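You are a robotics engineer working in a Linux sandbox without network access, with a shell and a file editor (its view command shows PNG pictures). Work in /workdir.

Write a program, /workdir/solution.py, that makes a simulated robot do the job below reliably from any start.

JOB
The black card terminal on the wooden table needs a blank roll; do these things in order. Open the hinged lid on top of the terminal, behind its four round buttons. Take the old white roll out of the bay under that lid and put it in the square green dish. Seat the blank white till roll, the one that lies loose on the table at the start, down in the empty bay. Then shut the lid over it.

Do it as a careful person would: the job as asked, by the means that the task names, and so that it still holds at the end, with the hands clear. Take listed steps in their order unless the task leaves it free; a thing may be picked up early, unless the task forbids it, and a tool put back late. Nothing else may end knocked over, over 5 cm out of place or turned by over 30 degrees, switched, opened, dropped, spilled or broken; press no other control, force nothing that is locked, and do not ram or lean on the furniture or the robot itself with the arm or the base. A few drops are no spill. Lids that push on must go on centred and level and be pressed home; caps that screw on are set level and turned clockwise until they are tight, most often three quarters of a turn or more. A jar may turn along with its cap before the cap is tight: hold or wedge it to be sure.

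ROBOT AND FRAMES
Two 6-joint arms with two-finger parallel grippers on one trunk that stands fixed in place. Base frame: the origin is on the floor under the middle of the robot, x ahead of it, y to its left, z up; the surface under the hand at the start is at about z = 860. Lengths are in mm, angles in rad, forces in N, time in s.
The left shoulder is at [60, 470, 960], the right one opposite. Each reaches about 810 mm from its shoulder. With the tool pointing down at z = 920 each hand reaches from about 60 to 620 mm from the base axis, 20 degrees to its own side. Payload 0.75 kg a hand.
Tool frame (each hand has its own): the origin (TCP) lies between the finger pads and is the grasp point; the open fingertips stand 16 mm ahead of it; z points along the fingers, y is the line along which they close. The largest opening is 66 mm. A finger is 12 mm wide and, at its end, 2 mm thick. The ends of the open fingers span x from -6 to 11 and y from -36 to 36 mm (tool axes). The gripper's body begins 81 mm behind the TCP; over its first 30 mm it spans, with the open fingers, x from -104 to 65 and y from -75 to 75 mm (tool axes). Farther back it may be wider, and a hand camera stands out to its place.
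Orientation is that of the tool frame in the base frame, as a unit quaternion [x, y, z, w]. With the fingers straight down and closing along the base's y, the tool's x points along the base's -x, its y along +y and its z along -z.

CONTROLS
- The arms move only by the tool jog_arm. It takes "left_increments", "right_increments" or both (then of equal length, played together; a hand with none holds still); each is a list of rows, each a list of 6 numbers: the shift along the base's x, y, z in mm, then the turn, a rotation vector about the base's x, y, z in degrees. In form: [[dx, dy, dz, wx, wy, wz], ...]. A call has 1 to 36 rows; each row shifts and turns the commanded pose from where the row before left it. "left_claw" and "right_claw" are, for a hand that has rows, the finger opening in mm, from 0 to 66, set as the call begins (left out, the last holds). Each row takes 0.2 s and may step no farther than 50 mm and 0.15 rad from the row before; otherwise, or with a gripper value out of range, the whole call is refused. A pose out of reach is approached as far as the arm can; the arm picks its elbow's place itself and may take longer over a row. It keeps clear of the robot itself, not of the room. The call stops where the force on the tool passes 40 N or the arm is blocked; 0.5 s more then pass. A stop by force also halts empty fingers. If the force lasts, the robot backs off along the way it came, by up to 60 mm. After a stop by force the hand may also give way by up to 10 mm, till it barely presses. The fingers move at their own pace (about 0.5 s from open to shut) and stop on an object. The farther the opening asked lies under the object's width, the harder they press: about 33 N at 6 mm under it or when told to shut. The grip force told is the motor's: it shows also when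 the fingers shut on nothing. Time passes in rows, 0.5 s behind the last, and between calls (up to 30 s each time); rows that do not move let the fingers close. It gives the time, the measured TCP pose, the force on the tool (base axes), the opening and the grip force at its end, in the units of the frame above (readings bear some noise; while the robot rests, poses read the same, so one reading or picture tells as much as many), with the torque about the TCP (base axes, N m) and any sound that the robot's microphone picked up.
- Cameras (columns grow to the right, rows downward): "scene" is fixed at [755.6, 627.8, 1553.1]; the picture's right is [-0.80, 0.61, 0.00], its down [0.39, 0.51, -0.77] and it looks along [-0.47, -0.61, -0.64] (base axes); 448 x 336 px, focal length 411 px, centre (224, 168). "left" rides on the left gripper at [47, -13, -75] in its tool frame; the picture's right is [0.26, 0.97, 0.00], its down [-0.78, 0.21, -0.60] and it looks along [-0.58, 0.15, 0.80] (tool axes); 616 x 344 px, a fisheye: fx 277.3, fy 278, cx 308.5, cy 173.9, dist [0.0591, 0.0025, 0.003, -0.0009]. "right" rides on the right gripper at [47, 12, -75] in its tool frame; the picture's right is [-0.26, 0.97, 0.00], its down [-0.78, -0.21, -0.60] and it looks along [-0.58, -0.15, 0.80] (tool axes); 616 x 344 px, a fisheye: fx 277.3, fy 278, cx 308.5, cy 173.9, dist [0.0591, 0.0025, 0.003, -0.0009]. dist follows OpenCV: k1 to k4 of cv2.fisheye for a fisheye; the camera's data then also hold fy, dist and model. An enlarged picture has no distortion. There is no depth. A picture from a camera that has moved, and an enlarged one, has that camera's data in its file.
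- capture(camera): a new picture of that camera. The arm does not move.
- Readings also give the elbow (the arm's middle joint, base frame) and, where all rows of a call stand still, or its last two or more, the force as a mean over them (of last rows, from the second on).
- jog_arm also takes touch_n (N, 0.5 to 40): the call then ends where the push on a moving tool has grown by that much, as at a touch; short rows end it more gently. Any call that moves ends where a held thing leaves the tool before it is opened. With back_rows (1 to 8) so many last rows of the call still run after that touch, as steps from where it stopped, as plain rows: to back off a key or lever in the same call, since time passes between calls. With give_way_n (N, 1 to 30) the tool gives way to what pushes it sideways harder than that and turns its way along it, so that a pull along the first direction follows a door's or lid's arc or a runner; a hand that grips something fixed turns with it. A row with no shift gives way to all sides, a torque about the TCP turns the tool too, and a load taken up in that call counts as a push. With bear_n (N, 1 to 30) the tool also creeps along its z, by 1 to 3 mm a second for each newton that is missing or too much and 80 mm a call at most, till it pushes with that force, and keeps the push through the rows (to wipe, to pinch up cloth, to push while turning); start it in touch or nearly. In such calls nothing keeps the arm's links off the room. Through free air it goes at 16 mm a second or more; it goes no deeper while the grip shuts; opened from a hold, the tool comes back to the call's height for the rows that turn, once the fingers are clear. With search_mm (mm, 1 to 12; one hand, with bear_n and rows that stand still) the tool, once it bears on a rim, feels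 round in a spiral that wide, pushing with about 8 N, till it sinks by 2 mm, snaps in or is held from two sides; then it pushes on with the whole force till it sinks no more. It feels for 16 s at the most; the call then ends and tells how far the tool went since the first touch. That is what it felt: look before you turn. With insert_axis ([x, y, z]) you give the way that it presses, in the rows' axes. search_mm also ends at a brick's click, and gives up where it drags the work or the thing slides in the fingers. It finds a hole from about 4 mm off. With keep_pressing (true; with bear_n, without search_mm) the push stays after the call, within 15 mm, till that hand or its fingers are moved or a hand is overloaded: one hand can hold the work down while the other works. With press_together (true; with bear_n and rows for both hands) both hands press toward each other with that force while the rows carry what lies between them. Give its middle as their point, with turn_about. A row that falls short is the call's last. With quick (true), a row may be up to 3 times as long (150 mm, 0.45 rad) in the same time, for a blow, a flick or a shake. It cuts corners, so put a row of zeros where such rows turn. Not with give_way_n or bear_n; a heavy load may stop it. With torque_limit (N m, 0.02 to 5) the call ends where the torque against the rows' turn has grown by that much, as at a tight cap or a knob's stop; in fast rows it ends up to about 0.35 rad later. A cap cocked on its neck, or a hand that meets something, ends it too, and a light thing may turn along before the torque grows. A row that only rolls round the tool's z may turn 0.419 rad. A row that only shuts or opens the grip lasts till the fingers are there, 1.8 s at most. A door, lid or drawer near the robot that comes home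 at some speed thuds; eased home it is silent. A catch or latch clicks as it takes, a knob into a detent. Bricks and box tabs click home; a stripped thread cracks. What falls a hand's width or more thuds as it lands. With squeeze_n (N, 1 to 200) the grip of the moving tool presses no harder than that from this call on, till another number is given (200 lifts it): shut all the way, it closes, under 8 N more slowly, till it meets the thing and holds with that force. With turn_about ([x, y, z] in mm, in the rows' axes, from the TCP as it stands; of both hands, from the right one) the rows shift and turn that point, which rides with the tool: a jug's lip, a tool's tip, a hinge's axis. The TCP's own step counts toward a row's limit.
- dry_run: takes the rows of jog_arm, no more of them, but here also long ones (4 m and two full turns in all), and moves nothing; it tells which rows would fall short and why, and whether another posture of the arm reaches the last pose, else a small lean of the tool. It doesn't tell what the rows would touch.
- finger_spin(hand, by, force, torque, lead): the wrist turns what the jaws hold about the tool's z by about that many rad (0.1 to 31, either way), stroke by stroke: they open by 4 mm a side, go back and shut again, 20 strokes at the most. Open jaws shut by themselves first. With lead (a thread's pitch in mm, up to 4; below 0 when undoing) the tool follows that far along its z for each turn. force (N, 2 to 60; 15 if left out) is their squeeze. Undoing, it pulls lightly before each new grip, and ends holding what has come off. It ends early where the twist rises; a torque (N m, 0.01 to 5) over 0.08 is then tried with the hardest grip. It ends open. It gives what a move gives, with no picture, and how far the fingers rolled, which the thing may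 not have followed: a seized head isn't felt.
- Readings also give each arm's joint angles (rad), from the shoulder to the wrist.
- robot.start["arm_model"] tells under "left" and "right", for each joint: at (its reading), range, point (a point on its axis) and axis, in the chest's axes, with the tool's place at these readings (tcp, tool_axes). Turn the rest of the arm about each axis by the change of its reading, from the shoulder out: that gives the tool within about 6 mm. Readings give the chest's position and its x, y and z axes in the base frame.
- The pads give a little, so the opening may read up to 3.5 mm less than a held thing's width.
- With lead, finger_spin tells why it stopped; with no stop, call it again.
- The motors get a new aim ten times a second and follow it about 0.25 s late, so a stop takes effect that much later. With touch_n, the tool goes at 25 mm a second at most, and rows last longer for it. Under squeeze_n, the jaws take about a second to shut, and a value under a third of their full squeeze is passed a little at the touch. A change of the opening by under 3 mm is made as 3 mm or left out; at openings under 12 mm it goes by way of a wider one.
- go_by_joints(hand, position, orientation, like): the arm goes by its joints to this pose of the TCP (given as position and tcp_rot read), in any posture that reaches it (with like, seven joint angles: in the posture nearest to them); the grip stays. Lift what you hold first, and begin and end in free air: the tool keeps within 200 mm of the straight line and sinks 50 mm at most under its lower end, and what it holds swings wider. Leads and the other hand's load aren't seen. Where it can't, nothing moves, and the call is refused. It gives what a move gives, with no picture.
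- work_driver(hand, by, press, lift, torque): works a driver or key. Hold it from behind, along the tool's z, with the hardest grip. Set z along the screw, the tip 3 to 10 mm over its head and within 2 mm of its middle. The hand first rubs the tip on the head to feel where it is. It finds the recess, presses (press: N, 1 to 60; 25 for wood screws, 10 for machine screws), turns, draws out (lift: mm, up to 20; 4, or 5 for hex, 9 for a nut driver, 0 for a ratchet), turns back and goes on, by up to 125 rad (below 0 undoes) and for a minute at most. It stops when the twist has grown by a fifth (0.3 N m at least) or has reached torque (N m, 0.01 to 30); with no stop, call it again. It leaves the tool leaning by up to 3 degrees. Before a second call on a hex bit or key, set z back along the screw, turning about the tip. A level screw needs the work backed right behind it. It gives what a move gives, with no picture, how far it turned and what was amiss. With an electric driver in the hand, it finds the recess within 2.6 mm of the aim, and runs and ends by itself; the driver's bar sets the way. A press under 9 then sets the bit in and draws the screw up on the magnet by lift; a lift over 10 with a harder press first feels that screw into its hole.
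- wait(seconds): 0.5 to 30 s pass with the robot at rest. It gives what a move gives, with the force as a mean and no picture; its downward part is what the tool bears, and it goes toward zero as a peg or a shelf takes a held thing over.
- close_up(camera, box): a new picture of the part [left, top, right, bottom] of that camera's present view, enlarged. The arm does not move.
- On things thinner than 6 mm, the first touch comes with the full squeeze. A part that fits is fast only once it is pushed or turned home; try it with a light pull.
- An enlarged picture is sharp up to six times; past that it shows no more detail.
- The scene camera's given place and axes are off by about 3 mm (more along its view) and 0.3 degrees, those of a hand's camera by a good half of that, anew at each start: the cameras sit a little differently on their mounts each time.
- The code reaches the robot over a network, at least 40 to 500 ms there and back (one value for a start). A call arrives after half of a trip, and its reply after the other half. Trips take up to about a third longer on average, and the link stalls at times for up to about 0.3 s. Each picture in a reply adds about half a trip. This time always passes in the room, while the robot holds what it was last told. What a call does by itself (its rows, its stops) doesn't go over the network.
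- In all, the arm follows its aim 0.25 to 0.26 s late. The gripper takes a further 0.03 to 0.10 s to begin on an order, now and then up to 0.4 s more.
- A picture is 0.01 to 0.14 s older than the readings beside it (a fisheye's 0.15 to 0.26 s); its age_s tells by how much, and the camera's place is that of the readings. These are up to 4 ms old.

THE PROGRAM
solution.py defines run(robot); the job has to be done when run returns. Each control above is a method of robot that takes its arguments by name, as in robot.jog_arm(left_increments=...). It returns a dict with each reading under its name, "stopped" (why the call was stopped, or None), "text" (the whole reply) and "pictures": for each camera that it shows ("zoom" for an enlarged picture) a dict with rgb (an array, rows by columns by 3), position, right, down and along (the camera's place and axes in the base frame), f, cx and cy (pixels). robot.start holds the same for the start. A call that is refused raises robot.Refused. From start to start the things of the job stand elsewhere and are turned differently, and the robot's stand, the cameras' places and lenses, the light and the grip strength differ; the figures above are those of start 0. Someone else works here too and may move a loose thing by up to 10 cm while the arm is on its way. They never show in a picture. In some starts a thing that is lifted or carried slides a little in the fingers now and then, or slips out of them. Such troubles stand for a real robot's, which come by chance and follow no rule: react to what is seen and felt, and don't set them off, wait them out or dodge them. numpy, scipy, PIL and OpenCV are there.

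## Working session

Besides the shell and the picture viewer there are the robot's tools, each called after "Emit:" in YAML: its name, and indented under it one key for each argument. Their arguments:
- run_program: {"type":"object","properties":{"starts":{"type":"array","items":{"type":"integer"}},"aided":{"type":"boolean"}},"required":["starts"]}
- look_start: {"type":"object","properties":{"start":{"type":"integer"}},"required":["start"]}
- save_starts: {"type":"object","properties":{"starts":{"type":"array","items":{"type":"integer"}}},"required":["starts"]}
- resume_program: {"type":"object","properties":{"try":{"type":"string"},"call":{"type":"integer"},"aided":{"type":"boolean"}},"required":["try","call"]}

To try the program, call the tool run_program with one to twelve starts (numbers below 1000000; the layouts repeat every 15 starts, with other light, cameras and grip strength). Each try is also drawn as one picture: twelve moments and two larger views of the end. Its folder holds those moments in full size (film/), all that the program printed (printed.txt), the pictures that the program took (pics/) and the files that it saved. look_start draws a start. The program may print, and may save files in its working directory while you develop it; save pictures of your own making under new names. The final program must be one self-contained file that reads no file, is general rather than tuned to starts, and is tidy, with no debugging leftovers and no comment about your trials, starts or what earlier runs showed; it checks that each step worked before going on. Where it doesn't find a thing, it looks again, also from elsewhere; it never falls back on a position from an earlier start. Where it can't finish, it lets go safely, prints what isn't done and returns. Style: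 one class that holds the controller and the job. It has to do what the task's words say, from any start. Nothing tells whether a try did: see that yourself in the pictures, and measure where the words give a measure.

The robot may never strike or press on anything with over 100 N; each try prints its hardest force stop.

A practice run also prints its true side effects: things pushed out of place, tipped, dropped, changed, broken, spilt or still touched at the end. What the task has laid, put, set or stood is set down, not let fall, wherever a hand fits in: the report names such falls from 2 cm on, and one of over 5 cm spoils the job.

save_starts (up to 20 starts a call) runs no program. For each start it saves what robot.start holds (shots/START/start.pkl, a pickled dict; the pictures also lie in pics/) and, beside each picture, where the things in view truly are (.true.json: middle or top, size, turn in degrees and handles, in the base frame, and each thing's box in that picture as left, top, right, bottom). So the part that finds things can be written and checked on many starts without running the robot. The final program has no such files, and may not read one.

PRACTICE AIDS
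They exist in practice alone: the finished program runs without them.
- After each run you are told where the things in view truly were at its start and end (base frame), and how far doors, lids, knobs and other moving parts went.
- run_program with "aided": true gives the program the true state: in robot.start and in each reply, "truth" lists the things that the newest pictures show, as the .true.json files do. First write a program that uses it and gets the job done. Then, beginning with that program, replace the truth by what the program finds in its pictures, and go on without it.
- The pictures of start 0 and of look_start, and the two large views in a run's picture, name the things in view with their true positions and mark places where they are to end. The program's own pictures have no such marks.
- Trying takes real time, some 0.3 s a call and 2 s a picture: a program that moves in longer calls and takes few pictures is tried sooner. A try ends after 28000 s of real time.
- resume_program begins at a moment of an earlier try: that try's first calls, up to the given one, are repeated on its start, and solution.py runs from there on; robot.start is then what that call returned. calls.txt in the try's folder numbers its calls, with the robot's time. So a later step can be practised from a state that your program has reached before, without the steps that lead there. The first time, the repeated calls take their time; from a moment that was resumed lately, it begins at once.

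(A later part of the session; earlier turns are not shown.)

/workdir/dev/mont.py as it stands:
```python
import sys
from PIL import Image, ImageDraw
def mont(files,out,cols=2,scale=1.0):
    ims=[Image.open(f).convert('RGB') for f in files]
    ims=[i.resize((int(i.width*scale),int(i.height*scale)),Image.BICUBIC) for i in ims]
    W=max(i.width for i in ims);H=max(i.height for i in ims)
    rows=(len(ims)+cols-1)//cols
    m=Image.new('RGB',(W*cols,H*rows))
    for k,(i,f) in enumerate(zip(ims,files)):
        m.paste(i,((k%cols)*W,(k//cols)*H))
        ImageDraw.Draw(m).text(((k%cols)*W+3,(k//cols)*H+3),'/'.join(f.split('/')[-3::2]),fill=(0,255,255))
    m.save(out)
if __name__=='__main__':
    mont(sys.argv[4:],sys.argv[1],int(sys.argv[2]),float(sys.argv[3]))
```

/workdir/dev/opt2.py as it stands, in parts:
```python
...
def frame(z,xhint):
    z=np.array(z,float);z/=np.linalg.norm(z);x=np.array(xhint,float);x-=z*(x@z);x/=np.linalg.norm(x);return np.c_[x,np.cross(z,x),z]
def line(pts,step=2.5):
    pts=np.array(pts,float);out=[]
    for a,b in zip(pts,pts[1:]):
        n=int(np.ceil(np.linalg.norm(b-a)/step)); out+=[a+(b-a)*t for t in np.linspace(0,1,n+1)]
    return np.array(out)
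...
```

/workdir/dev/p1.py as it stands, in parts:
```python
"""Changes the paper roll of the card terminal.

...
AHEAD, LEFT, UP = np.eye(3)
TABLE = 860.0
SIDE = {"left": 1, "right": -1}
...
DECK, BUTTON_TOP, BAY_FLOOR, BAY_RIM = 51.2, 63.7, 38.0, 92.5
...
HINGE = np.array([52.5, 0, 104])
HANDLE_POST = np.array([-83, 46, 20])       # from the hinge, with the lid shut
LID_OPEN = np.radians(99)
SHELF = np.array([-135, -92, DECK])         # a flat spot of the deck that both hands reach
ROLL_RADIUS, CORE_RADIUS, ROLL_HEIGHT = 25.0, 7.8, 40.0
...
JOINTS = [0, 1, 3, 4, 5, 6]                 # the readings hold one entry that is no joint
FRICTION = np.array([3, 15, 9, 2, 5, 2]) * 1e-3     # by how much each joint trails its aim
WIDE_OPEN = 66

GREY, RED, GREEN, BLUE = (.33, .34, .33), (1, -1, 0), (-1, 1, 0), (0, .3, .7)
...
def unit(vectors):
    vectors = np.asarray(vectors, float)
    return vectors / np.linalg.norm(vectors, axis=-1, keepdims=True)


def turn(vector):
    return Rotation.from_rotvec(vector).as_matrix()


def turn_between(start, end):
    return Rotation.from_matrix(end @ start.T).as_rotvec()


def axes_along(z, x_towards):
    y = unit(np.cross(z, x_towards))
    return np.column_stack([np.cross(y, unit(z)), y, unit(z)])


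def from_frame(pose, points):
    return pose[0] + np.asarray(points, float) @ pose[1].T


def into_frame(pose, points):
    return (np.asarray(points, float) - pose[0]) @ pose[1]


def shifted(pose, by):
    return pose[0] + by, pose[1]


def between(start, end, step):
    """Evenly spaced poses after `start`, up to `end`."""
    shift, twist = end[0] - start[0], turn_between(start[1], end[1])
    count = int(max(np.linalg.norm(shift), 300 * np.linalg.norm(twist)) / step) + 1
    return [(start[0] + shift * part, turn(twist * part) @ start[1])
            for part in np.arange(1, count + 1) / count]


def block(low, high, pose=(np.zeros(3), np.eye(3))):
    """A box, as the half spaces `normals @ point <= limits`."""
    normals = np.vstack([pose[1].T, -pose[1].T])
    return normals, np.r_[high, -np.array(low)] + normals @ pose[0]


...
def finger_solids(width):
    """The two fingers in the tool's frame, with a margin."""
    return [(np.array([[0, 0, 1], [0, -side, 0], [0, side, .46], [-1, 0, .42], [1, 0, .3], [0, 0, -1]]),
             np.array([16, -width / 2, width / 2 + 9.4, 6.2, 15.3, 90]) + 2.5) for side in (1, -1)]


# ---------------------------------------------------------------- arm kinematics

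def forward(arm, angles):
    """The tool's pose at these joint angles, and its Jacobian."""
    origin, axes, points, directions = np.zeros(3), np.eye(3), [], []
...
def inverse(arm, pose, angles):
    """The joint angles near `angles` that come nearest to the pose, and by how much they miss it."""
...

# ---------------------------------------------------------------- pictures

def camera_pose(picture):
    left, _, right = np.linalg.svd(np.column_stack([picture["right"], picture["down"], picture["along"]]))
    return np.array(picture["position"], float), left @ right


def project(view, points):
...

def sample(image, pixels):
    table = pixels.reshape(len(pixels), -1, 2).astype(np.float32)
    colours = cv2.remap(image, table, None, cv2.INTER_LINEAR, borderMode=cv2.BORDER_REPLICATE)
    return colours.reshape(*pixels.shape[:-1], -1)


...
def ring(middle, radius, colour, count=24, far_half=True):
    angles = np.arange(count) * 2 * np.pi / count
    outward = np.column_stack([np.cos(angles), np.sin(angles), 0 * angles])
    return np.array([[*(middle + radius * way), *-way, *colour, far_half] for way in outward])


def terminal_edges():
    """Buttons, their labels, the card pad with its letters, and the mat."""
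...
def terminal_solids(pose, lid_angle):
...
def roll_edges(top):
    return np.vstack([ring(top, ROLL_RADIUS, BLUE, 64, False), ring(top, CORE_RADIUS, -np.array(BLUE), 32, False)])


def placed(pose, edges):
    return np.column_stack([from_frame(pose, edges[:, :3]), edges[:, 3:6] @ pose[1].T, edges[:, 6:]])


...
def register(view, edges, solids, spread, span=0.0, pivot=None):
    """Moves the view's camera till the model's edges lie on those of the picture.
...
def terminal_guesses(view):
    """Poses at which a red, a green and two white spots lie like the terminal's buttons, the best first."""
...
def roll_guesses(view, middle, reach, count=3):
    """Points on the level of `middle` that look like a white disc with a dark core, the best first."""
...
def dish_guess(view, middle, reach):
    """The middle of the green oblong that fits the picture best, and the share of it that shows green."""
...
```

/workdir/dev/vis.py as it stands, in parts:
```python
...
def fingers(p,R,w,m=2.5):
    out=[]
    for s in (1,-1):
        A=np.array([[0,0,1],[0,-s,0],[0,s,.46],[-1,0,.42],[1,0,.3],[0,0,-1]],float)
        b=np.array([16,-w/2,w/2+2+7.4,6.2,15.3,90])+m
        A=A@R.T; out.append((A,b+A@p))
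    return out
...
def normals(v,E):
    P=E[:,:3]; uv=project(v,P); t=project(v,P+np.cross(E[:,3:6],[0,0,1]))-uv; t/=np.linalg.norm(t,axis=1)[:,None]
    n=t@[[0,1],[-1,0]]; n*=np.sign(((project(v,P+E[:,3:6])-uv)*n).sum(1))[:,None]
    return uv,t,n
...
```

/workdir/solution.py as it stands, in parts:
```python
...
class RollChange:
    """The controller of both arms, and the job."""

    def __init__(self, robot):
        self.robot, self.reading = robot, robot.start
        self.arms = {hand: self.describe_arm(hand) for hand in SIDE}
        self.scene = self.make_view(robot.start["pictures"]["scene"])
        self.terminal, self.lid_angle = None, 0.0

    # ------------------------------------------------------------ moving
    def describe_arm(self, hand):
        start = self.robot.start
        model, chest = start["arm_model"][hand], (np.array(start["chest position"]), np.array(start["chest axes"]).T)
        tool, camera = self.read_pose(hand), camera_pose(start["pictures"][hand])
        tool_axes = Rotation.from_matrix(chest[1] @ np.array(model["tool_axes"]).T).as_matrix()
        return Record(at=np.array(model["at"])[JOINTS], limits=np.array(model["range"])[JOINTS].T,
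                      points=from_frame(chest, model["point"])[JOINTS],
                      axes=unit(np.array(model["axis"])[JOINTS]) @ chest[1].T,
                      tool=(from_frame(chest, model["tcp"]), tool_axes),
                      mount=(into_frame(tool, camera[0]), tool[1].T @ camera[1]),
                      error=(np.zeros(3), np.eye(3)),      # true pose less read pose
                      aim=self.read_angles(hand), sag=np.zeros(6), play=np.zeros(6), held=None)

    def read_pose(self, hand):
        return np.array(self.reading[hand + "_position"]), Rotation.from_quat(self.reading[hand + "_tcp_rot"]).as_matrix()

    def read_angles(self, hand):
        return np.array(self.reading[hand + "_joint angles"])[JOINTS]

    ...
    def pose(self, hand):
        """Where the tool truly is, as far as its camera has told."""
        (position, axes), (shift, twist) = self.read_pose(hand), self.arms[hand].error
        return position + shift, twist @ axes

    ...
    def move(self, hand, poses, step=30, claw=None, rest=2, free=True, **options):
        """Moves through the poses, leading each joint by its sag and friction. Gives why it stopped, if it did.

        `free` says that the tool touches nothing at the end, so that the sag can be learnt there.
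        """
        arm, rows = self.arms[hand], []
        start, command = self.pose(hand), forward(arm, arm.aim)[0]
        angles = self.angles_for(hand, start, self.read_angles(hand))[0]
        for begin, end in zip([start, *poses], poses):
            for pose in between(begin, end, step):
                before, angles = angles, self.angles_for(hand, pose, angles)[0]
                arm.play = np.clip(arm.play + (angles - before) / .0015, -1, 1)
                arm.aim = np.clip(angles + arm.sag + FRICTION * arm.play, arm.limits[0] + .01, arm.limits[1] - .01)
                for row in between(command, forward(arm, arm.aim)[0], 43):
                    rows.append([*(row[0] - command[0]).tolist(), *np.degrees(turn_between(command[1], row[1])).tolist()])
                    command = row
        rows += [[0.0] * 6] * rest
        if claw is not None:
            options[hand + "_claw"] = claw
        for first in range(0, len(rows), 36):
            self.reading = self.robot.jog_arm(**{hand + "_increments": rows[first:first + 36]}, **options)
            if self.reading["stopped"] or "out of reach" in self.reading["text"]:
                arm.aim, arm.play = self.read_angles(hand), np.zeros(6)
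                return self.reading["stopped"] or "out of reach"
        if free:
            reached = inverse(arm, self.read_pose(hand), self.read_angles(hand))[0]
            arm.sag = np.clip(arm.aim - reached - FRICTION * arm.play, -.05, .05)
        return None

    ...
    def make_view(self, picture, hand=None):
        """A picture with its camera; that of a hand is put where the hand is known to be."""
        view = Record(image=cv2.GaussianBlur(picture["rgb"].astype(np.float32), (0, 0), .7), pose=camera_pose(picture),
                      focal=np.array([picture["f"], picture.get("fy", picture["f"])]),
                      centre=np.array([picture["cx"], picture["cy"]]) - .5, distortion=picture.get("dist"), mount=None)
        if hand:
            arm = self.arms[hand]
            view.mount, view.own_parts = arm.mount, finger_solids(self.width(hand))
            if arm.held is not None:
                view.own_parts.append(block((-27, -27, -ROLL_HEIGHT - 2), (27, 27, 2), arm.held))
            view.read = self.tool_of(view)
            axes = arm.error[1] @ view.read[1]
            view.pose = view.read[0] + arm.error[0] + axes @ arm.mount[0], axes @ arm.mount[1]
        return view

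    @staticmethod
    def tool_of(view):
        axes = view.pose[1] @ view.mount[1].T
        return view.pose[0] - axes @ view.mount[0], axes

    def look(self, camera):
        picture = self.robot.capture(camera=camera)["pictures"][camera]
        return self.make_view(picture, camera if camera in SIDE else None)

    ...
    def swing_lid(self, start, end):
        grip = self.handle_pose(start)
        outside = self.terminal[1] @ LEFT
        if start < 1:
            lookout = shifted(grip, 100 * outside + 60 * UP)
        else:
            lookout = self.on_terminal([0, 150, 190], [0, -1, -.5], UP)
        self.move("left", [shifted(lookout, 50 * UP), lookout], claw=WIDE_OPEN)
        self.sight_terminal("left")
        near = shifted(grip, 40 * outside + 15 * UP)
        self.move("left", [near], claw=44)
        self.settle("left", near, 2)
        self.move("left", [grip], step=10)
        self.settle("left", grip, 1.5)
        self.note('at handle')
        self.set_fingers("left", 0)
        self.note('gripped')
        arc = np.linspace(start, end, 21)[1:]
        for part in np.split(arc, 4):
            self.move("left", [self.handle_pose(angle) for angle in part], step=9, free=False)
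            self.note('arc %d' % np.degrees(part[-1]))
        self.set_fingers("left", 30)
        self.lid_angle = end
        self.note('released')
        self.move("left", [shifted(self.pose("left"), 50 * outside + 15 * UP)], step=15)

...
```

View /workdir/runs/007_start0/film.png

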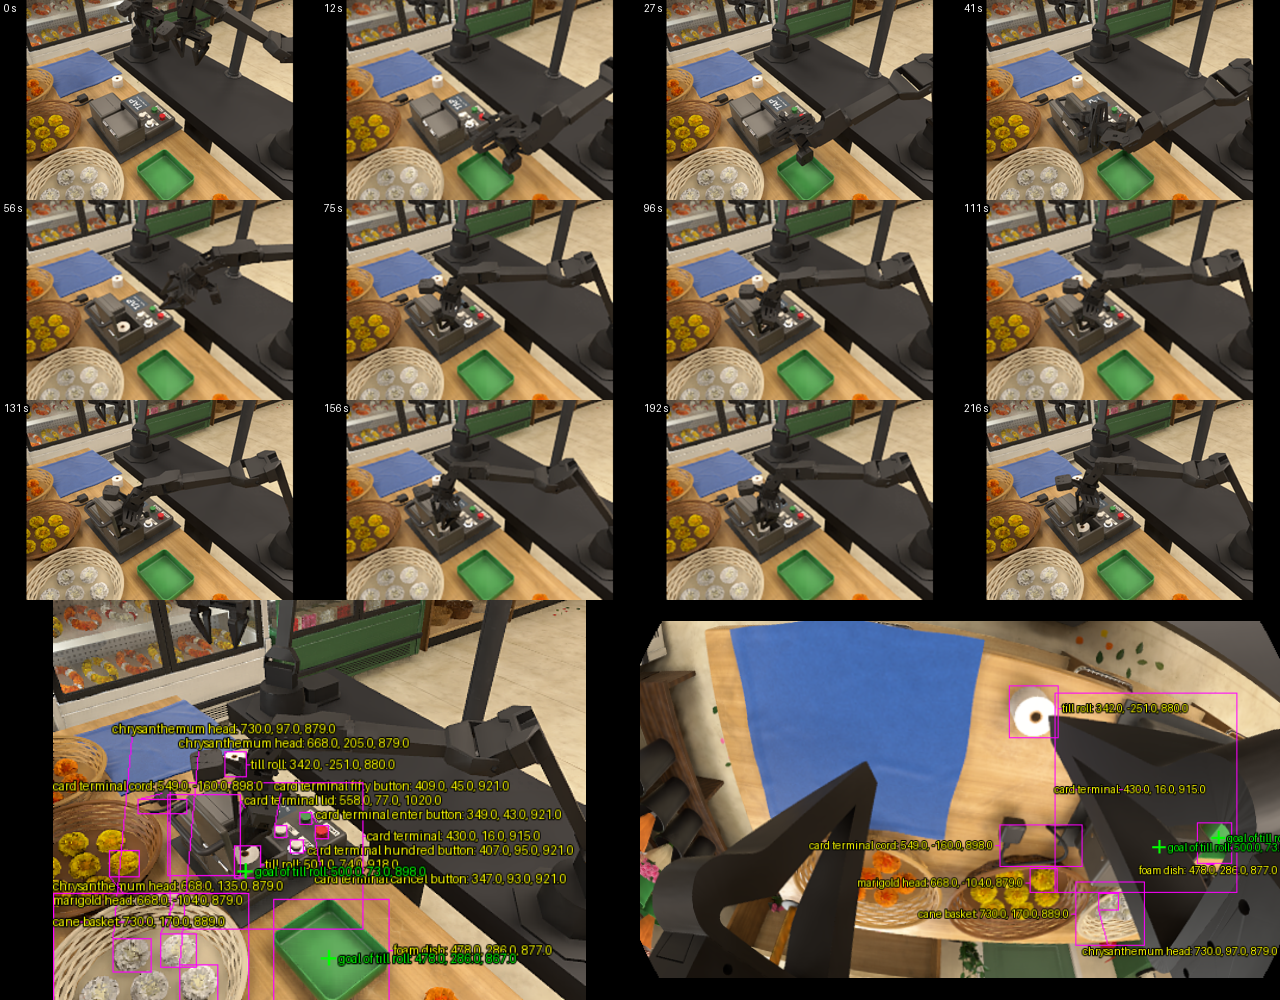

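```bash
cd /workdir; python3 - <<'EOF'
s=open('dev/p1.py').read()
s=s.replace('''FRICTION = np.array([3, 15, 9, 2, 5, 2]) * 1e-3     # by how much each joint trails its aim
''','''FRICTION = np.array([3.5, 18, 11, 3, 6, 2]) * 1e-3  # by how much each joint trails its aim
PINCH = np.array([8, 0, 16])                # where the fingertips meet a roll, in the tool's frame
''')
s=s.replace('''

# ---------------------------------------------------------------- arm kinematics
''','''

def hand_points(width):
    """Points on the outer edges of the fingers, their rail and the camera housings, in the tool's frame."""
    lines = [[(-25, -75, -81), (15, -75, -81), (15, 75, -81), (-25, 75, -81), (-25, -75, -81)],
             [(44, -22, -72), (62, -22, -82), (62, 22, -82), (44, 22, -72)],
             [(-106, -21, -92), (-125, -21, -120), (-125, 21, -120), (-106, 21, -92), (-106, -21, -92)]]
    for side in (1, -1):
        lines += [[(tip, side * (width / 2 + 2), 16), (waist, side * (width / 2 + 26), -36),
                   (base, side * (width / 2 + 28), -60)] for tip, waist, base in ((.5, -21, -30), (10.5, 21, 26))]
    return np.vstack([np.linspace(start, end, 10) for line in lines for start, end in zip(line, line[1:])])


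def clearance(points, solids):
    return min((points @ normals.T - limits).max(1).min() for normals, limits in solids)


def roll_grip(top, heading, lean, depth):
    """The pose that pinches a standing roll `depth` under its top, the fingers leaning towards `heading`."""
    way = turn(heading * UP) @ AHEAD
    axes = axes_along(np.sin(lean) * way - np.cos(lean) * UP, -way)
    return top - depth * UP - axes @ PINCH, axes


# ---------------------------------------------------------------- arm kinematics
''')
open('dev/p1.py','w').write(s)
EOF
cat > dev/p2.py <<'EOF'


class RollChange:
    """The controller of both arms, and the job."""

    def __init__(self, robot):
        self.robot, self.reading = robot, robot.start
        self.arms = {hand: self.describe_arm(hand) for hand in SIDE}
        self.terminal, self.lid_angle, self.dish = None, 0.0, None

    # ------------------------------------------------------------ moving

    def describe_arm(self, hand):
        start = self.robot.start
        model, chest = start["arm_model"][hand], (np.array(start["chest position"]), np.array(start["chest axes"]).T)
        tool, camera = self.read_pose(hand), camera_pose(start["pictures"][hand])
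        tool_axes = Rotation.from_matrix(chest[1] @ np.array(model["tool_axes"]).T).as_matrix()
        return Record(at=np.array(model["at"])[JOINTS], limits=np.array(model["range"])[JOINTS].T,
                      points=from_frame(chest, model["point"])[JOINTS],
                      axes=unit(np.array(model["axis"])[JOINTS]) @ chest[1].T,
                      tool=(from_frame(chest, model["tcp"]), tool_axes),
                      mount=(into_frame(tool, camera[0]), tool[1].T @ camera[1]),
                      error=(np.zeros(3), np.eye(3)),      # true pose less read pose
                      aim=self.read_angles(hand), sag=np.zeros(6), play=np.zeros(6), held=None)

    def read_pose(self, hand):
        return np.array(self.reading[hand + "_position"]), Rotation.from_quat(self.reading[hand + "_tcp_rot"]).as_matrix()

    def read_angles(self, hand):
        return np.array(self.reading[hand + "_joint angles"])[JOINTS]

    def width(self, hand):
        return self.reading[hand + "_width"]

    def pose(self, hand):
        """Where the tool truly is, as far as its camera has told."""
        (position, axes), (shift, twist) = self.read_pose(hand), self.arms[hand].error
        return position + shift, twist @ axes

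    def angles_for(self, hand, pose, near=None):
        """Joint angles for a true pose, and their miss; by default with the elbow up and the wrist unwound."""
        shift, twist = self.arms[hand].error
        if near is None:
            near = np.array([-self.heading_to(hand, pose[0]), .5, 1, 0, 1.3, 0])
        return inverse(self.arms[hand], (pose[0] - shift, twist.T @ pose[1]), near)

    def heading_to(self, hand, point):
        x, y, _ = point - self.arms[hand].points[1]
        return np.arctan2(y, x)

    def reaches(self, hand, pose):
        angles, miss = self.angles_for(hand, pose)
        return miss < 1 and angles[2] > LEAST_ELBOW_BEND and abs(angles[5]) < 2.9

    def move(self, hand, poses, step=30, claw=None, rest=3, free=True, **options):
        """Moves through the poses, leading each joint by its sag and friction. Gives why it stopped, if it did.

        `free` says that the tool touches nothing at the end, so that the sag can be learnt there.
        """
        arm, rows = self.arms[hand], []
        start, command = self.pose(hand), forward(arm, arm.aim)[0]
        angles = first_angles = self.angles_for(hand, start, self.read_angles(hand))[0]
        for begin, end in zip([start, *poses], poses):
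            for pose in between(begin, end, step):
                before, angles = angles, self.angles_for(hand, pose, angles)[0]
                arm.play = np.clip(arm.play + (angles - before) / .0015, -1, 1)
                arm.aim = np.clip(angles + arm.sag + FRICTION * arm.play, arm.limits[0] + .01, arm.limits[1] - .01)
                for row in between(command, forward(arm, arm.aim)[0], 43):
                    rows.append([*(row[0] - command[0]).tolist(), *np.degrees(turn_between(command[1], row[1])).tolist()])
                    command = row
        rows += [[0.0] * 6] * rest
        if claw is not None:
            options[hand + "_claw"] = claw
        for first in range(0, len(rows), 36):
            self.reading = self.robot.jog_arm(**{hand + "_increments": rows[first:first + 36]}, **options)
            if self.reading["stopped"] or "out of reach" in self.reading["text"]:
                arm.aim, arm.play = self.read_angles(hand), np.zeros(6)
                return self.reading["stopped"] or "out of reach"
        if free:
            reached = inverse(arm, self.read_pose(hand), self.read_angles(hand))[0]
            self.logmove(hand, first_angles, angles, reached)  #DEV
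            arm.sag = np.clip(arm.aim - reached - FRICTION * arm.play, -.05, .05)
        return None

    def settle(self, hand, pose, within):
        """Corrects the tool's place in free air till it is that near to the pose along each tool axis."""
        for _ in range(6):
            if (np.abs(into_frame(pose, self.pose(hand)[0])) <= within).all():
                break
            self.move(hand, [pose])

    def set_fingers(self, hand, opening):
        self.move(hand, [], claw=opening, rest=4, free=False)

    def travel(self, hand, goal, claw=None):
        """Goes to the pose by the lowest way that clears the terminal, unwinding the wrist as it goes."""
        arm, start = self.arms[hand], self.pose(hand)
        body = hand_points(WIDE_OPEN)
        if arm.held is not None:
            body = np.vstack([body, from_frame(arm.held, ring(-ROLL_HEIGHT * UP, ROLL_RADIUS, GREY)[:, :3])])
        angles = np.linspace(self.read_angles(hand), self.angles_for(hand, goal)[0], 13)[1:-1]
        turns = [start[1], *(arm.error[1] @ forward(arm, row)[0][1] for row in angles), goal[1]]
        places = np.linspace(start[0], goal[0], len(turns))
        solids = self.obstacles()
        for height in np.arange(TABLE, TABLE + 300, 10):
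            way = [(np.array([x, y, max(z, height)]), axes) for (x, y, z), axes in zip(places, turns)]
            if clearance(np.vstack([from_frame(pose, body) for pose in way]), solids) > 10:
                break
        return self.move(hand, [*way, goal], claw=claw)

    def obstacles(self):
        """The terminal, and a layer over the table as high as the loose things on it."""
        clutter = block((-2000, -2000, 0), (2000, 2000, TABLE + 60))
        return [clutter] + (terminal_solids(self.terminal, self.lid_angle) if self.terminal else [])

    def park(self, hand):
        side = SIDE[hand]
        pose = np.array([290, 370 * side, 1130]), axes_along(-UP, [-1, .5 * side, 0])
        if np.linalg.norm(self.pose(hand)[0] - pose[0]) > 30:
            self.travel(hand, pose, WIDE_OPEN)

    # ------------------------------------------------------------ looking

    def make_view(self, picture, camera):
        """A picture with its camera; that of a hand is put where the hand is known to be."""
        view = Record(image=cv2.GaussianBlur(picture["rgb"].astype(np.float32), (0, 0), .7), pose=camera_pose(picture),
                      focal=np.array([picture["f"], picture.get("fy", picture["f"])]), camera=camera,
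                      centre=np.array([picture["cx"], picture["cy"]]) - .5, distortion=picture.get("dist"), mount=None)
        if camera in SIDE:
            arm = self.arms[camera]
            view.mount, view.own_parts = arm.mount, finger_solids(self.width(camera))
            if arm.held is not None:
                view.own_parts.append(block((-27, -27, -ROLL_HEIGHT - 2), (27, 27, 2), arm.held))
            view.read = tool_of(view)
            axes = arm.error[1] @ view.read[1]
            view.pose = view.read[0] + arm.error[0] + axes @ arm.mount[0], axes @ arm.mount[1]
        return view

    def look(self, camera):
        return self.make_view(self.robot.capture(camera=camera)["pictures"][camera], camera)

    def look_closely(self, view, point, radius):
        """An enlarged picture of what lies within the radius round a point of the view."""
        size = np.array(view.image.shape[1::-1])
        half = np.clip(view.focal[0] * radius / np.linalg.norm(point - view.pose[0]), size[1] / 12, size[1] / 2)
        half = half * (np.ones(2) if view.camera in SIDE else size / size[1])
        middle = np.clip(project(view, point), half, size - half)
        reply = self.robot.close_up(camera=view.camera, box=[int(value) for value in (*(middle - half), *(middle + half))])
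        return self.make_view(reply["pictures"]["zoom"], view.camera)

    def find_terminal(self):
        scene = self.look("scene")
        for guess in terminal_guesses(scene):
            deck = from_frame(guess, [-120, -40, DECK])
            view = self.look_closely(scene, from_frame(guess, [-50, -30, 100]), 190)
            fitted, count, share = register(view, placed(guess, terminal_edges()), terminal_solids(guess, self.lid_angle),
                                            np.array([8, 8, 3, .005, .005, .05]), pivot=deck)
            self.keep('terminal', view, fitted, guess)  #DEV
            if count > 80 and share > .5:
                origin = from_frame(view.pose, into_frame(fitted.pose, guess[0]))
                yaw = turn_between(np.eye(3), view.pose[1] @ fitted.pose[1].T @ guess[1])[2]
                self.terminal = np.array([*origin[:2], TABLE]), turn(yaw * UP)
                return True
        raise RuntimeError("no terminal")

    def sight_terminal(self, hand):
        """Learns from the hand's camera where the hand truly is beside the terminal."""
        view = self.look(hand)
        fitted, count, share = register(view, placed(self.terminal, terminal_edges()),
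                                        terminal_solids(self.terminal, self.lid_angle), np.repeat([8, .06], 3), .16)
        self.note('sight', hand, fitted, count, share)  #DEV
        self.keep('sight', view, fitted, self.terminal)  #DEV
        if count < 60 or share < .6:
            return None
        position, axes = tool_of(fitted)
        self.arms[hand].error = position - view.read[0], axes @ view.read[1].T
        return fitted

    def measure_roll(self, view, top, reach):
        """The pose of a standing roll's top face near that point, from an enlarged picture."""
        view = self.look_closely(view, top, reach + 30)
        for guess in roll_guesses(view, top, reach + 20, 2):
            spread = np.repeat([5, .04 if view.camera in SIDE else .005], 3)
            fitted, count, share = register(view, roll_edges(guess), [], spread, pivot=guess)
            if count > 40 and share > .6:
                return from_frame(view.pose, into_frame(fitted.pose, guess)), view.pose[1] @ fitted.pose[1].T
        return None

    def sight_roll(self, hand, top, reach=25):
        """Where the roll's top is. That it stands level tells how the hand truly leans."""
        face = self.measure_roll(self.look(hand), top, reach)
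        if face is None:
            return None
        arm, position = self.arms[hand], self.pose(hand)[0]
        level = turn(np.cross(face[1][:, 2], UP))
        arm.error = arm.error[0], level @ arm.error[1]
        self.say('roll', hand, position + level @ (face[0] - position) - top, np.degrees(np.cross(face[1][:, 2], UP)))  #DEV
        return position + level @ (face[0] - position)

    def sight_held_roll(self, hand):
        """Measures how the roll sits in the fingers."""
        arm = self.arms[hand]
        expected, arm.held = arm.held, None
        view = self.look(hand)
        tool = tool_of(view)
        face = self.measure_roll(view, from_frame(tool, expected[0]), 15)
        arm.held = expected if face is None else (into_frame(tool, face[0]), tool[1].T @ face[1])
        self.say('held', hand, face is not None, arm.held[0] - expected[0], np.degrees(np.cross(expected[1][:, 2], arm.held[1][:, 2])), self.width(hand))  #DEV

    def find_loose_roll(self):
        scene = self.look("scene")
        for guess in roll_guesses(scene, np.array([500, 0, TABLE + ROLL_HEIGHT]), 550, 6):
            face = self.measure_roll(scene, guess, 25)
            if face is not None:
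                return np.array([*guess])
        raise RuntimeError("no roll")

    def find_dish(self):
        self.dish, share = dish_guess(self.look("scene"), [500, 0], 600)

    # ------------------------------------------------------------ the lid

    def on_terminal(self, point, z, x_towards):
        return from_frame(self.terminal, point), self.terminal[1] @ axes_along(z, x_towards)

    def handle_pose(self, angle):
        """The left hand's pose when it holds the near post of the lid's handle, from the side."""
        lid, part = turn(angle * LEFT), angle / LID_OPEN
        post, axes = self.on_terminal(HINGE + lid @ HANDLE_POST, [.35 * part, -1, .5 * (part - 1)], lid @ UP)
        return post - axes @ [5, 0, 5], axes

    def swing_lid(self, end):
        start, outside = self.lid_angle, self.terminal[1] @ LEFT
        grip = self.handle_pose(start)
        self.travel("left", self.on_terminal([-30, 150, 190], [0, -1, -.5], UP), WIDE_OPEN)
        self.sight_terminal("left")
        near = shifted(grip, 40 * outside + 10 * UP)
        self.travel("left", near, 44)
        self.move("left", [shifted(grip, 20 * outside + 5 * UP)], step=10)
        self.move("left", [grip], step=10)
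        self.settle("left", grip, (2, 2, 3))
        self.note('at handle')  #DEV
        self.set_fingers("left", 0)
        for part in np.split(np.linspace(start, end, 21)[1:], 4):
            self.move("left", [self.handle_pose(angle) for angle in part], step=9, free=False, rest=0)
            self.note('arc %d' % np.degrees(part[-1]))  #DEV
        self.set_fingers("left", 30)
        self.lid_angle = end
        self.note('released')  #DEV
        self.move("left", [shifted(self.pose("left"), 60 * outside + 15 * UP)], step=15)
        self.park("left")
        self.find_terminal()

    # ------------------------------------------------------------ the rolls

    def in_bay(self, point):
        return (np.abs(into_frame(self.terminal, point)[:2]) < 45).all()

    def lifted(self, grip):
        """A pose above the grip from which the hand can travel; out of the bay it draws back from the lid."""
        back = unit(grip[1][:, 2] * [-1, -1, 0])
        if self.in_bay(grip[0]):
            return [shifted(grip, 20 * UP), shifted(grip, 68 * UP + 16 * back), shifted(grip, 75 * UP + 90 * back)]
        return [shifted(grip, 50 * UP), shifted(grip, max(50, TABLE + 110 - grip[0][2]) * UP)]

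    def best_grip(self, hand, top, lean, depth):
        """The heading from which the hand has the most room at a roll with that top, if it reaches it."""
        if self.in_bay(top):
            headings = [turn_between(np.eye(3), self.terminal[1])[2] - SIDE[hand] * np.radians(42)]
        else:
            natural, solids = self.heading_to(hand, top), terminal_solids(self.terminal, self.lid_angle)

            def merit(heading):
                room = clearance(from_frame(roll_grip(top, heading, lean, depth), hand_points(WIDE_OPEN)), solids)
                return min(room, 20) - 4 * abs(heading - natural)

            headings = sorted(natural + np.radians(np.arange(-90, 91, 15)), key=merit, reverse=True)
            headings = [heading for heading in headings if merit(heading) > -2]
        for heading in headings:
            grip = roll_grip(top, heading, lean, depth)
            if all(self.reaches(hand, pose) for pose in (grip, *self.lifted(grip))):
                return heading
        return None

    def plan(self, top, goal):
        """A hand and a grip with which the roll can be taken from one place to the other."""
        tight = self.in_bay(top) or self.in_bay(goal)
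        depth = 10 if tight else 16
        for hand in ["left"] if tight else sorted(SIDE, key=lambda hand: -SIDE[hand] * top[1]):
            for lean in np.radians(np.arange(24, 35, 1.5) if tight else np.arange(12, 45, 8)):
                headings = [self.best_grip(hand, place, lean, depth) for place in (top, goal)]
                if None not in headings:
                    self.say('plan', hand, np.degrees([lean, *headings]))  #DEV
                    return Record(hand=hand, lean=lean, depth=depth, pick=headings[0], put=headings[1])
        return None

    def look_from_beside(self, hand, grip):
        """Sights the terminal with the hand turned as for the grip, drawn back to where it sees the deck."""
        way = unit(grip[1][:, 2] * [1, 1, 0])
        lookout = from_frame(self.terminal, [-100, -20, 190]) - 55 * way, grip[1]
        self.travel(hand, lookout)
        return self.sight_terminal(hand)

    def pick(self, plan, top):
        hand, arm = plan.hand, self.arms[plan.hand]
        grip = roll_grip(top, plan.pick, plan.lean, plan.depth)
        if self.in_bay(top):
            self.look_from_beside(hand, grip)
        back = unit(grip[1][:, 2] * [-1, -1, 0])
        self.travel(hand, shifted(grip, 75 * UP + 45 * back), 58 if self.in_bay(top) else WIDE_OPEN)
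        for offset in (40 * UP + 5 * back, 18 * UP):
            top = self.sight_roll(hand, top)
            if top is None:
                return None
            grip = roll_grip(top, plan.pick, plan.lean, plan.depth)
            self.move(hand, [shifted(grip, offset + (plan.depth - 10) * UP)], step=12)
        top = self.sight_roll(hand, top)
        grip = roll_grip(top, plan.pick, plan.lean, plan.depth)
        above = shifted(grip, (plan.depth + 4) * UP)
        self.move(hand, [above], step=5)
        self.say('above', into_frame(above, self.pose(hand)[0]))  #DEV
        self.settle(hand, above, (3, 1.2, 4))
        self.move(hand, [grip], step=5)
        self.say('down', self.pose(hand)[0] - grip[0])  #DEV
        self.set_fingers(hand, 0)
        tool = self.pose(hand)
        arm.held = into_frame(tool, top) * [1, 0, 1], tool[1].T
        self.sight_held_roll(hand)
        self.move(hand, self.lifted(grip), step=12)
        self.note('lifted', hand)  #DEV
        return top

    def put(self, plan, top):
        hand, arm = plan.hand, self.arms[plan.hand]
        grip = roll_grip(top, plan.put, plan.lean, plan.depth)
        if np.linalg.norm(top - from_frame(self.terminal, [-70, -50, 80])) < 120:
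            self.look_from_beside(hand, grip)
        way = self.lifted(grip)[::-1]
        self.travel(hand, way[0])
        self.sight_held_roll(hand)
        axes = turn(np.cross(grip[1] @ arm.held[1][:, 2], UP)) @ grip[1]
        grip = top - axes @ arm.held[0], axes
        self.move(hand, [*self.lifted(grip)[-2::-1], shifted(grip, 20 * UP)], step=12)
        self.move(hand, [shifted(grip, 8 * UP)], step=5)
        self.move(hand, [shifted(grip, -3 * UP)], step=4, free=False)
        self.say('set', self.pose(hand)[0] - grip[0], self.reading[hand + '_force'])  #DEV
        self.note('set', hand)  #DEV
        self.set_fingers(hand, 56 if self.in_bay(top) else WIDE_OPEN)
        arm.held = None
        self.move(hand, self.lifted(grip)[:2], step=8)
        self.sight_roll(hand, top)
        self.move(hand, self.lifted(grip)[-1:])

    def bring(self, top, goal):
        plan = self.plan(top, goal)
        if plan is None:
            shelf = from_frame(self.terminal, SHELF + ROLL_HEIGHT * UP)
            self.bring(top, shelf)
            return self.bring(shelf, goal)
        self.pick(plan, top)
        self.put(plan, goal)
        self.park(plan.hand)

    def run(self):
        for hand in SIDE:
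            self.park(hand)
        self.find_terminal()
        self.find_dish()
        new = self.find_loose_roll()
        self.swing_lid(LID_OPEN)
        seat = from_frame(self.terminal, (BAY_FLOOR + ROLL_HEIGHT) * UP)
        self.bring(seat, self.dish + ROLL_HEIGHT * UP)
        self.bring(new, seat)
        self.swing_lid(np.radians(-3))
EOF
python3 - <<'EOF'
s=open('/workdir/dev/p1.py').read()
s=s.replace('WIDE_OPEN = 66\n','LEAST_ELBOW_BEND = .5                       # straighter than this, the arm is hard to steer\nWIDE_OPEN = 66\n')
s=s.replace('''def sample(image''','''def tool_of(view):
    """The pose of the hand that carries the view's camera."""
    axes = view.pose[1] @ view.mount[1].T
    return view.pose[0] - axes @ view.mount[0], axes


def sample(image''')
open('/workdir/dev/p1.py','w').write(s)
EOF
cat > dev/dbg.py <<'EOF'


np.set_printoptions(precision=1, suppress=True, linewidth=200)
import pickle, traceback
class Spy:
    def __init__(s,r): s.r=r; s.start=r.start; s.Refused=r.Refused; s.T={}; s.rolls=[]; s.n=0; s.eat(r.start)
    def eat(s,rep):
        T=rep.get('truth',[]) or []
        for t in T: s.T[t['name']]=t
        if T: s.rolls=[(t['centre'],t.get('tilt')) for t in T if t['name']=='till roll']
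    def __getattr__(s,k):
        f=getattr(s.r,k)
        def g(**a):
            rep=f(**a); s.n+=1; s.eat(rep)
            if rep.get('stopped') or 'out of reach' in rep['text']:
                print('  STOP',s.n,rep.get('stopped'),[l[45:] for l in rep['text'].split('\n') if 'reach' in l],rep.get('left_force'),rep.get('right_force'))
            for l in rep['text'].split('\n'):
                if 'sound' in l or 'heard' in l or 'thud' in l or 'click' in l: print('  SOUND',s.n,l)
            return rep
        return g
class Dev(RollChange):
    moves=[]; kept=[]
    def say(s,*a): print(s.robot.n,*a)
    def logmove(s,hand,q0,q1,reached):
        a=s.arms[hand]; s.moves.append((s.robot.n,hand,q0,q1,reached,a.aim.copy(),a.play.copy(),a.sag.copy()))
    def keep(s,tag,view,fitted,pose):
        s.kept.append((s.robot.n,tag,Record(**{**vars(fitted),'image':fitted.image.astype(np.uint8)}),pose,s.robot.T.get('card terminal lid',{}).get('now')))
    def note(s,tag,hand='left',view=None,*a):
        p,R=s.pose(hand)
        if view is not None:
            tp,tR=tool_of(view)
            print(s.robot.n,tag,hand,'dp',tp-view.read[0],'dR',np.degrees(turn_between(view.read[1],tR)),np.round(a,2).tolist()); return
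        lid=''
        if 'truth' in s.robot.start:
            s.robot.capture(camera='scene'); T=s.robot.T; lid=(T['card terminal lid']['now'],T['card terminal']['centre'][:2],T['card terminal']['yaw'],s.robot.rolls if tag in('set','lifted') else '')
        print(s.robot.n,tag,into_frame(s.terminal,p) if s.terminal else p,'F',s.reading[hand+'_force'],'w',s.width(hand),lid)
def run(robot):
    j=Dev(Spy(robot)); j.moves=[]; j.kept=[]
    try: j.run()
    except Exception: print(traceback.format_exc()[-600:])
    pickle.dump((j.moves,j.kept),open('log.pkl','wb'))
    import sys,io
    print('.'*3000)
EOF
sed -i "/import sys,io/d; /'\.'\*3000/d" dev/dbg.py
cat dev/p1.py dev/p2.py dev/dbg.py > solution.py; python3 -c "import solution"
```

```text
(no output)
```

Emit:
run_program:
  starts: [0]
  aided: true

```text
start 0: the program ran to its end; ended at 297 s after 154 calls; force stops 0; side effects: none; picture: runs/008_start0/film.png
truly, at the start (base frame, mm): card terminal lid middle [494.0, 76.0, 962.0], turned to -0.0 degrees (shut 0.0, open 100.0); foam dish middle [478.0, 286.0, 877.0], turned 92.0 degrees; till roll middle [342.0, -251.0, 880.0], turned 180.0 degrees; card terminal cancel button middle [345.0, 100.0, 921.0], slid to -0.0 (shut 0.0, open 6.0); card terminal enter button middle [345.0, 50.0, 921.0], slid to -0.0 (shut 0.0, open 6.0); card terminal hundred button middle [405.0, 100.0, 921.0], slid to -0.0 (shut 0.0, open 6.0); card terminal fifty button middle [405.0, 50.0, 921.0], slid to -0.0 (shut 0.0, open 6.0); card terminal middle [425.0, 20.0, 915.0], turned -90.0 degrees; card terminal cord middle [546.0, -160.0, 898.0]; card terminal plug middle [530.0, -220.0, 881.0], turned 90.0 degrees
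truly, at the end (base frame, mm): card terminal lid middle [477.0, 68.0, 962.0], turned to -0.0 degrees (shut 0.0, open 100.0); till roll middle [475.0, 281.0, 884.0], turned 18.0 degrees; foam dish middle [479.0, 286.0, 877.0], turned 92.0 degrees; till roll middle [481.0, 65.0, 918.0], turned -142.0 degrees; card terminal roll bay top [480.0, 67.0, 898.0], turned -83.0 degrees; marigold head middle [399.0, 450.0, 874.0], turned 90.0 degrees; microfibre cloth middle [439.0, -479.0, 863.0], its own corners [[613.0, -639.0, 863.0], [598.0, -317.0, 863.0], [276.0, -325.0, 861.0], [290.0, -648.0, 863.0]], 100% lying open; card terminal cancel button middle [326.0, 72.0, 921.0], slid to -0.0 (shut 0.0, open 6.0); card terminal hundred button middle [386.0, 80.0, 921.0], slid to -0.0 (shut 0.0, open 6.0); card terminal plug middle [532.0, -220.0, 881.0], turned 84.0 degrees; card terminal enter button middle [333.0, 23.0, 921.0], slid to -0.0 (shut 0.0, open 6.0); card terminal fifty button middle [392.0, 30.0, 921.0], slid to -0.0 (shut 0.0, open 6.0); card terminal cord middle [553.0, -165.0, 896.0]; garland table tissue drawer middle [494.0, 301.0, 734.0], slid to 0.0 (shut 0.0, open 330.0)
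truly, parts that move: card terminal lid turns from 0 (shut) to 100 (open) degrees: -0 at the start, -0 to 96.7 on the way, -0 at the end; card terminal cancel button slides from 0 (shut) to 6 (open) mm: -0 at the start, -0 to -0 on the way, -0 at the end; card terminal enter button slides from 0 (shut) to 6 (open) mm: -0 at the start, -0 to -0 on the way, -0 at the end; card terminal hundred button slides from 0 (shut) to 6 (open) mm: -0 at the start, -0 to -0 on the way, -0 at the end; card terminal fifty button slides from 0 (shut) to 6 (open) mm: -0 at the start, -0 to -0 on the way, -0 at the end; garland table tissue drawer slides from 0 (shut) to 330 (open) mm: 0 at the start, 0 to 0 on the way, 0 at the end; garland table hook drawer slides from 0 (shut) to 330 (open) mm: 0 at the start, 0 to 0 on the way, 0 at the end; garland table seed drawer slides from 0 (shut) to 330 (open) mm: 0 at the start, 0 to 0 on the way, 0 at the end
0, -251.0, 880.0], 0)])
50 held left True [0.  0.1 0.2] [-0.   0.1  0. ] 47.4
53 set [ 1.  -1.9  1.9] [2.9, 1.0, 12.2]
54 set [-10.1 212.5  56. ] F [2.9, 1.0, 12.2] w 47.4 (96.7, [433.0, 13.0], -86.0, [([475.0, 280.0, 884.0], 0), ([342.0, -251.0, 880.0], 0)])
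58 roll left [ 0.6 -0.8  1.7] [-0.7  0.3  0. ]
60 plan right [12.  38.6 55.1]
63 roll right [ 6.7 -5.6 -0.8] [ 0.5 -1.9  0. ]
66 roll right [0.1 0.3 0. ] [-0.2  0.   0. ]
69 roll right [-0.2 -0.2  0.3] [-0. -0.  0.]
70 above [-3.9 -0.6 -1.9]
73 down [-3.  -0.9 -2. ]
76 held right True [-0.4 -0.5 -0.9] [-0.6  0.3  0.1] 48.3
78 lifted [-166.8 -311.7  115.1] F [0.6, 1.0, -8.7] w 48.3 (96.7, [433.0, 13.0], -86.0, [([475.0, 281.0, 884.0], 0), ([348.0, -248.0, 957.0], 1)])
80 sight right dp [-9.8  4.9  0.5] dR [ 1.  -2.  -0.2] [81.0, 1.0]
83 held right True [ 0.  0. -0.] [-0. -0.  0.] 48.3
86 set [ 0.4  0.9 -0.7] [2.7, 2.2, 9.2]
87 set [-134.   -89.7   88.8] F [2.7, 2.2, 9.2] w 48.3 (96.7, [433.0, 13.0], -86.0, [([475.0, 281.0, 884.0], 0), ([374.0, -28.0, 930.0], 0)])
91 roll right [ 0.4  1.3 -1.4] [-0.1  0.3  0. ]
93 plan left [ 24.  -58.4 -38.4]
96 roll left [ 1.5  0.9 -1.1] [ 1.  -0.4  0. ]
99 roll left [ 23.5 -29.1   0.2] [-0.1 -0.   0. ]
102 roll left [ 0.  -0.2  0. ] [-0.  0.  0.]
103 above [4.4 0.  7.4]
105 down [ 0.6 -0.2  2.2]
108 held left True [ 0.9 -1.6 -0.9] [ 0.2  0.1 -0.1] 47.4
110 lifted [-111.8 -122.3  149.6] F [-17.0, 28.8, -10.1] w 47.4 (96.7, [433.0, 13.0], -86.0, [([475.0, 281.0, 884.0], 0), ([397.0, -57.0, 980.0], 0)])
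112 sight left dp [-1.9  5.3  0.3] dR [0.9 2.  0.2] [46.0, 0.9]
115 held left True [-0.   0.   0.1] [ 0.2 -0.2 -0.1] 47.4
118 set [ 0.3 -1.5  1.1] [5.9, -2.5, 11.2]
119 set [ 1.8 -0.9 88.1] F [5.9, -2.5, 11.2] w 47.4 (96.7, [433.0, 13.0], -86.0, [([475.0, 281.0, 884.0], 0), ([501.0, 70.0, 918.0], 0)])
123 roll left [ 0.1 -0.9  1. ] [-0.3  0.2  0. ]
127 sight left dp [-5.4 -0.1  6.6] dR [-1.2  0.1 -0.8] [166.0, 0.92]
133 at handle [ 80.2  50.7 184. ] F [-15.5, 14.2, 1.0] w 43.5 (85.9, [434.0, 8.0], -88.0, '')
137 arc 73 [ 36.4  40.1 173.1] F [22.7, -6.2, -8.4] w 0.0 (51.0, [435.0, 6.0], -89.0, '')
140 arc 48 [  2.5  44.7 163.1] F [23.8, -5.9, -9.6] w 0.0 (29.8, [428.0, 6.0], -86.0, '')
143 arc 22 [-23.3  46.1 143.9] F [11.8, -0.3, -1.8] w 0.0 (8.3, [424.0, 4.0], -85.0, '')
  SOUND 144 heard: thud
147 arc -3 [-33.9  40.2 138.3] F [-4.3, 8.1, 9.7] w 0.0 (-0.0, [419.0, 2.0], -84.0, '')
149 released [-31.4  42.2 134.5] F [0.9, 5.6, 9.3] w 28.8 (-0.0, [419.0, 2.0], -84.0, '')
```

```bash
cd /workdir; head -22 runs/008_start0/printed.txt | cut -c1-170; ls runs/008_start0/pics | grep png | tr '\n' ' ' | tail -c 700
```

```text
9 sight left dp [-5.5  0.5  6.1] dR [-1.4  0.2 -0.9] [172.0, 0.93]
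13 at handle [-29.8  53.6 120.8] F [-14.5, 6.4, 1.4] w 44.2 (-0.0, [425.0, 20.0], -90.0, '')
16 arc 24 [-16.4  52.3 154.1] F [-1.7, -0.4, -7.9] w 8.3 (24.5, [426.0, 20.0], -90.0, '')
18 arc 49 [  9.3  50.6 176.9] F [-13.3, 4.8, 1.5] w 8.0 (48.8, [426.0, 21.0], -90.0, '')
20 arc 74 [ 38.5  47.3 186.8] F [-21.0, 9.8, 4.3] w 7.7 (70.3, [426.0, 20.0], -90.0, '')
22 arc 99 [ 75.6  47.9 185.4] F [-16.2, 7.3, 5.5] w 7.7 (96.3, [433.0, 13.0], -86.0, '')
24 released [ 80.1  49.4 183.5] F [-11.5, 4.1, 1.3] w 29.8 (96.7, [433.0, 13.0], -86.0, '')
29 plan left [ 24.  -38.4 -24.5]
31 sight left dp [-2.6  5.6  0.6] dR [0.8 1.9 0.2] [134.0, 0.99]
34 roll left [1.3 0.9 0.7] [-0.3 -0.1  0. ]
37 roll left [-0.  -0.4 -0.1] [ 0. -0.  0.]
40 roll left [-0.3  0.1  0.1] [ 0.  0. -0.]
41 above [ 2.2 -0.7  2.9]
42 down [ 0.4 -0.5  3.6]
45 held left True [-1.  -1.7  0. ] [-0.2 -0.1  0.1] 47.4
47 lifted [-64.6  58.9 161.7] F [16.2, -14.6, 2.8] w 47.4 (96.7, [433.0, 13.0], -86.0, [([431.0, 126.0, 990.0], 0), ([342.0, -251.0, 880.0], 0)])
50 held left True [0.  0.1 0.2] [-0.   0.1  0. ] 47.4
53 set [ 1.  -1.9  1.9] [2.9, 1.0, 12.2]
54 set [-10.1 212.5  56. ] F [2.9, 1.0, 12.2] w 47.4 (96.7, [433.0, 13.0], -86.0, [([475.0, 280.0, 884.0], 0), ([342.0, -251.0, 880.0], 0)])
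58 roll left [ 0.6 -0.8  1.7] [-0.7  0.3  0. ]
60 plan right [12.  38.6 55.1]
63 roll right [ 6.7 -5.6 -0.8] [ 0.5 -1.9  0. ]
png 040_zoom.png 042_left.png 043_zoom.png 045_left.png 046_zoom.png 051_left.png 052_zoom.png 055_scene.png 057_left.png 058_zoom.png 063_scene.png 066_left.png 068_zoom.png 073_right.png 074_zoom.png 077_right.png 078_zoom.png 080_right.png 081_zoom.png 088_right.png 089_zoom.png 092_scene.png 094_right.png 097_right.png 098_zoom.png 102_scene.png 105_right.png 106_zoom.png 111_left.png 112_zoom.png 115_left.png 116_zoom.png 118_left.png 119_zoom.png 125_left.png 126_zoom.png 128_scene.png 130_left.png 132_left.png 133_zoom.png 138_scene.png 141_left.png 142_zoom.png 147_left.png 155_scene.png 159_scene.png 162_scene.png 166_scene.png 171_scene.png 173_scene.png 177_scene.png 178_zoom.png 
```

```bash
cd /workdir; python3 dev/mont.py m.png 3 0.8 runs/008_start0/pics/{111_left,115_left,130_left,094_right,132_left,147_left,155_scene,159_scene,178_zoom}.png
```

```text
(no output)
```

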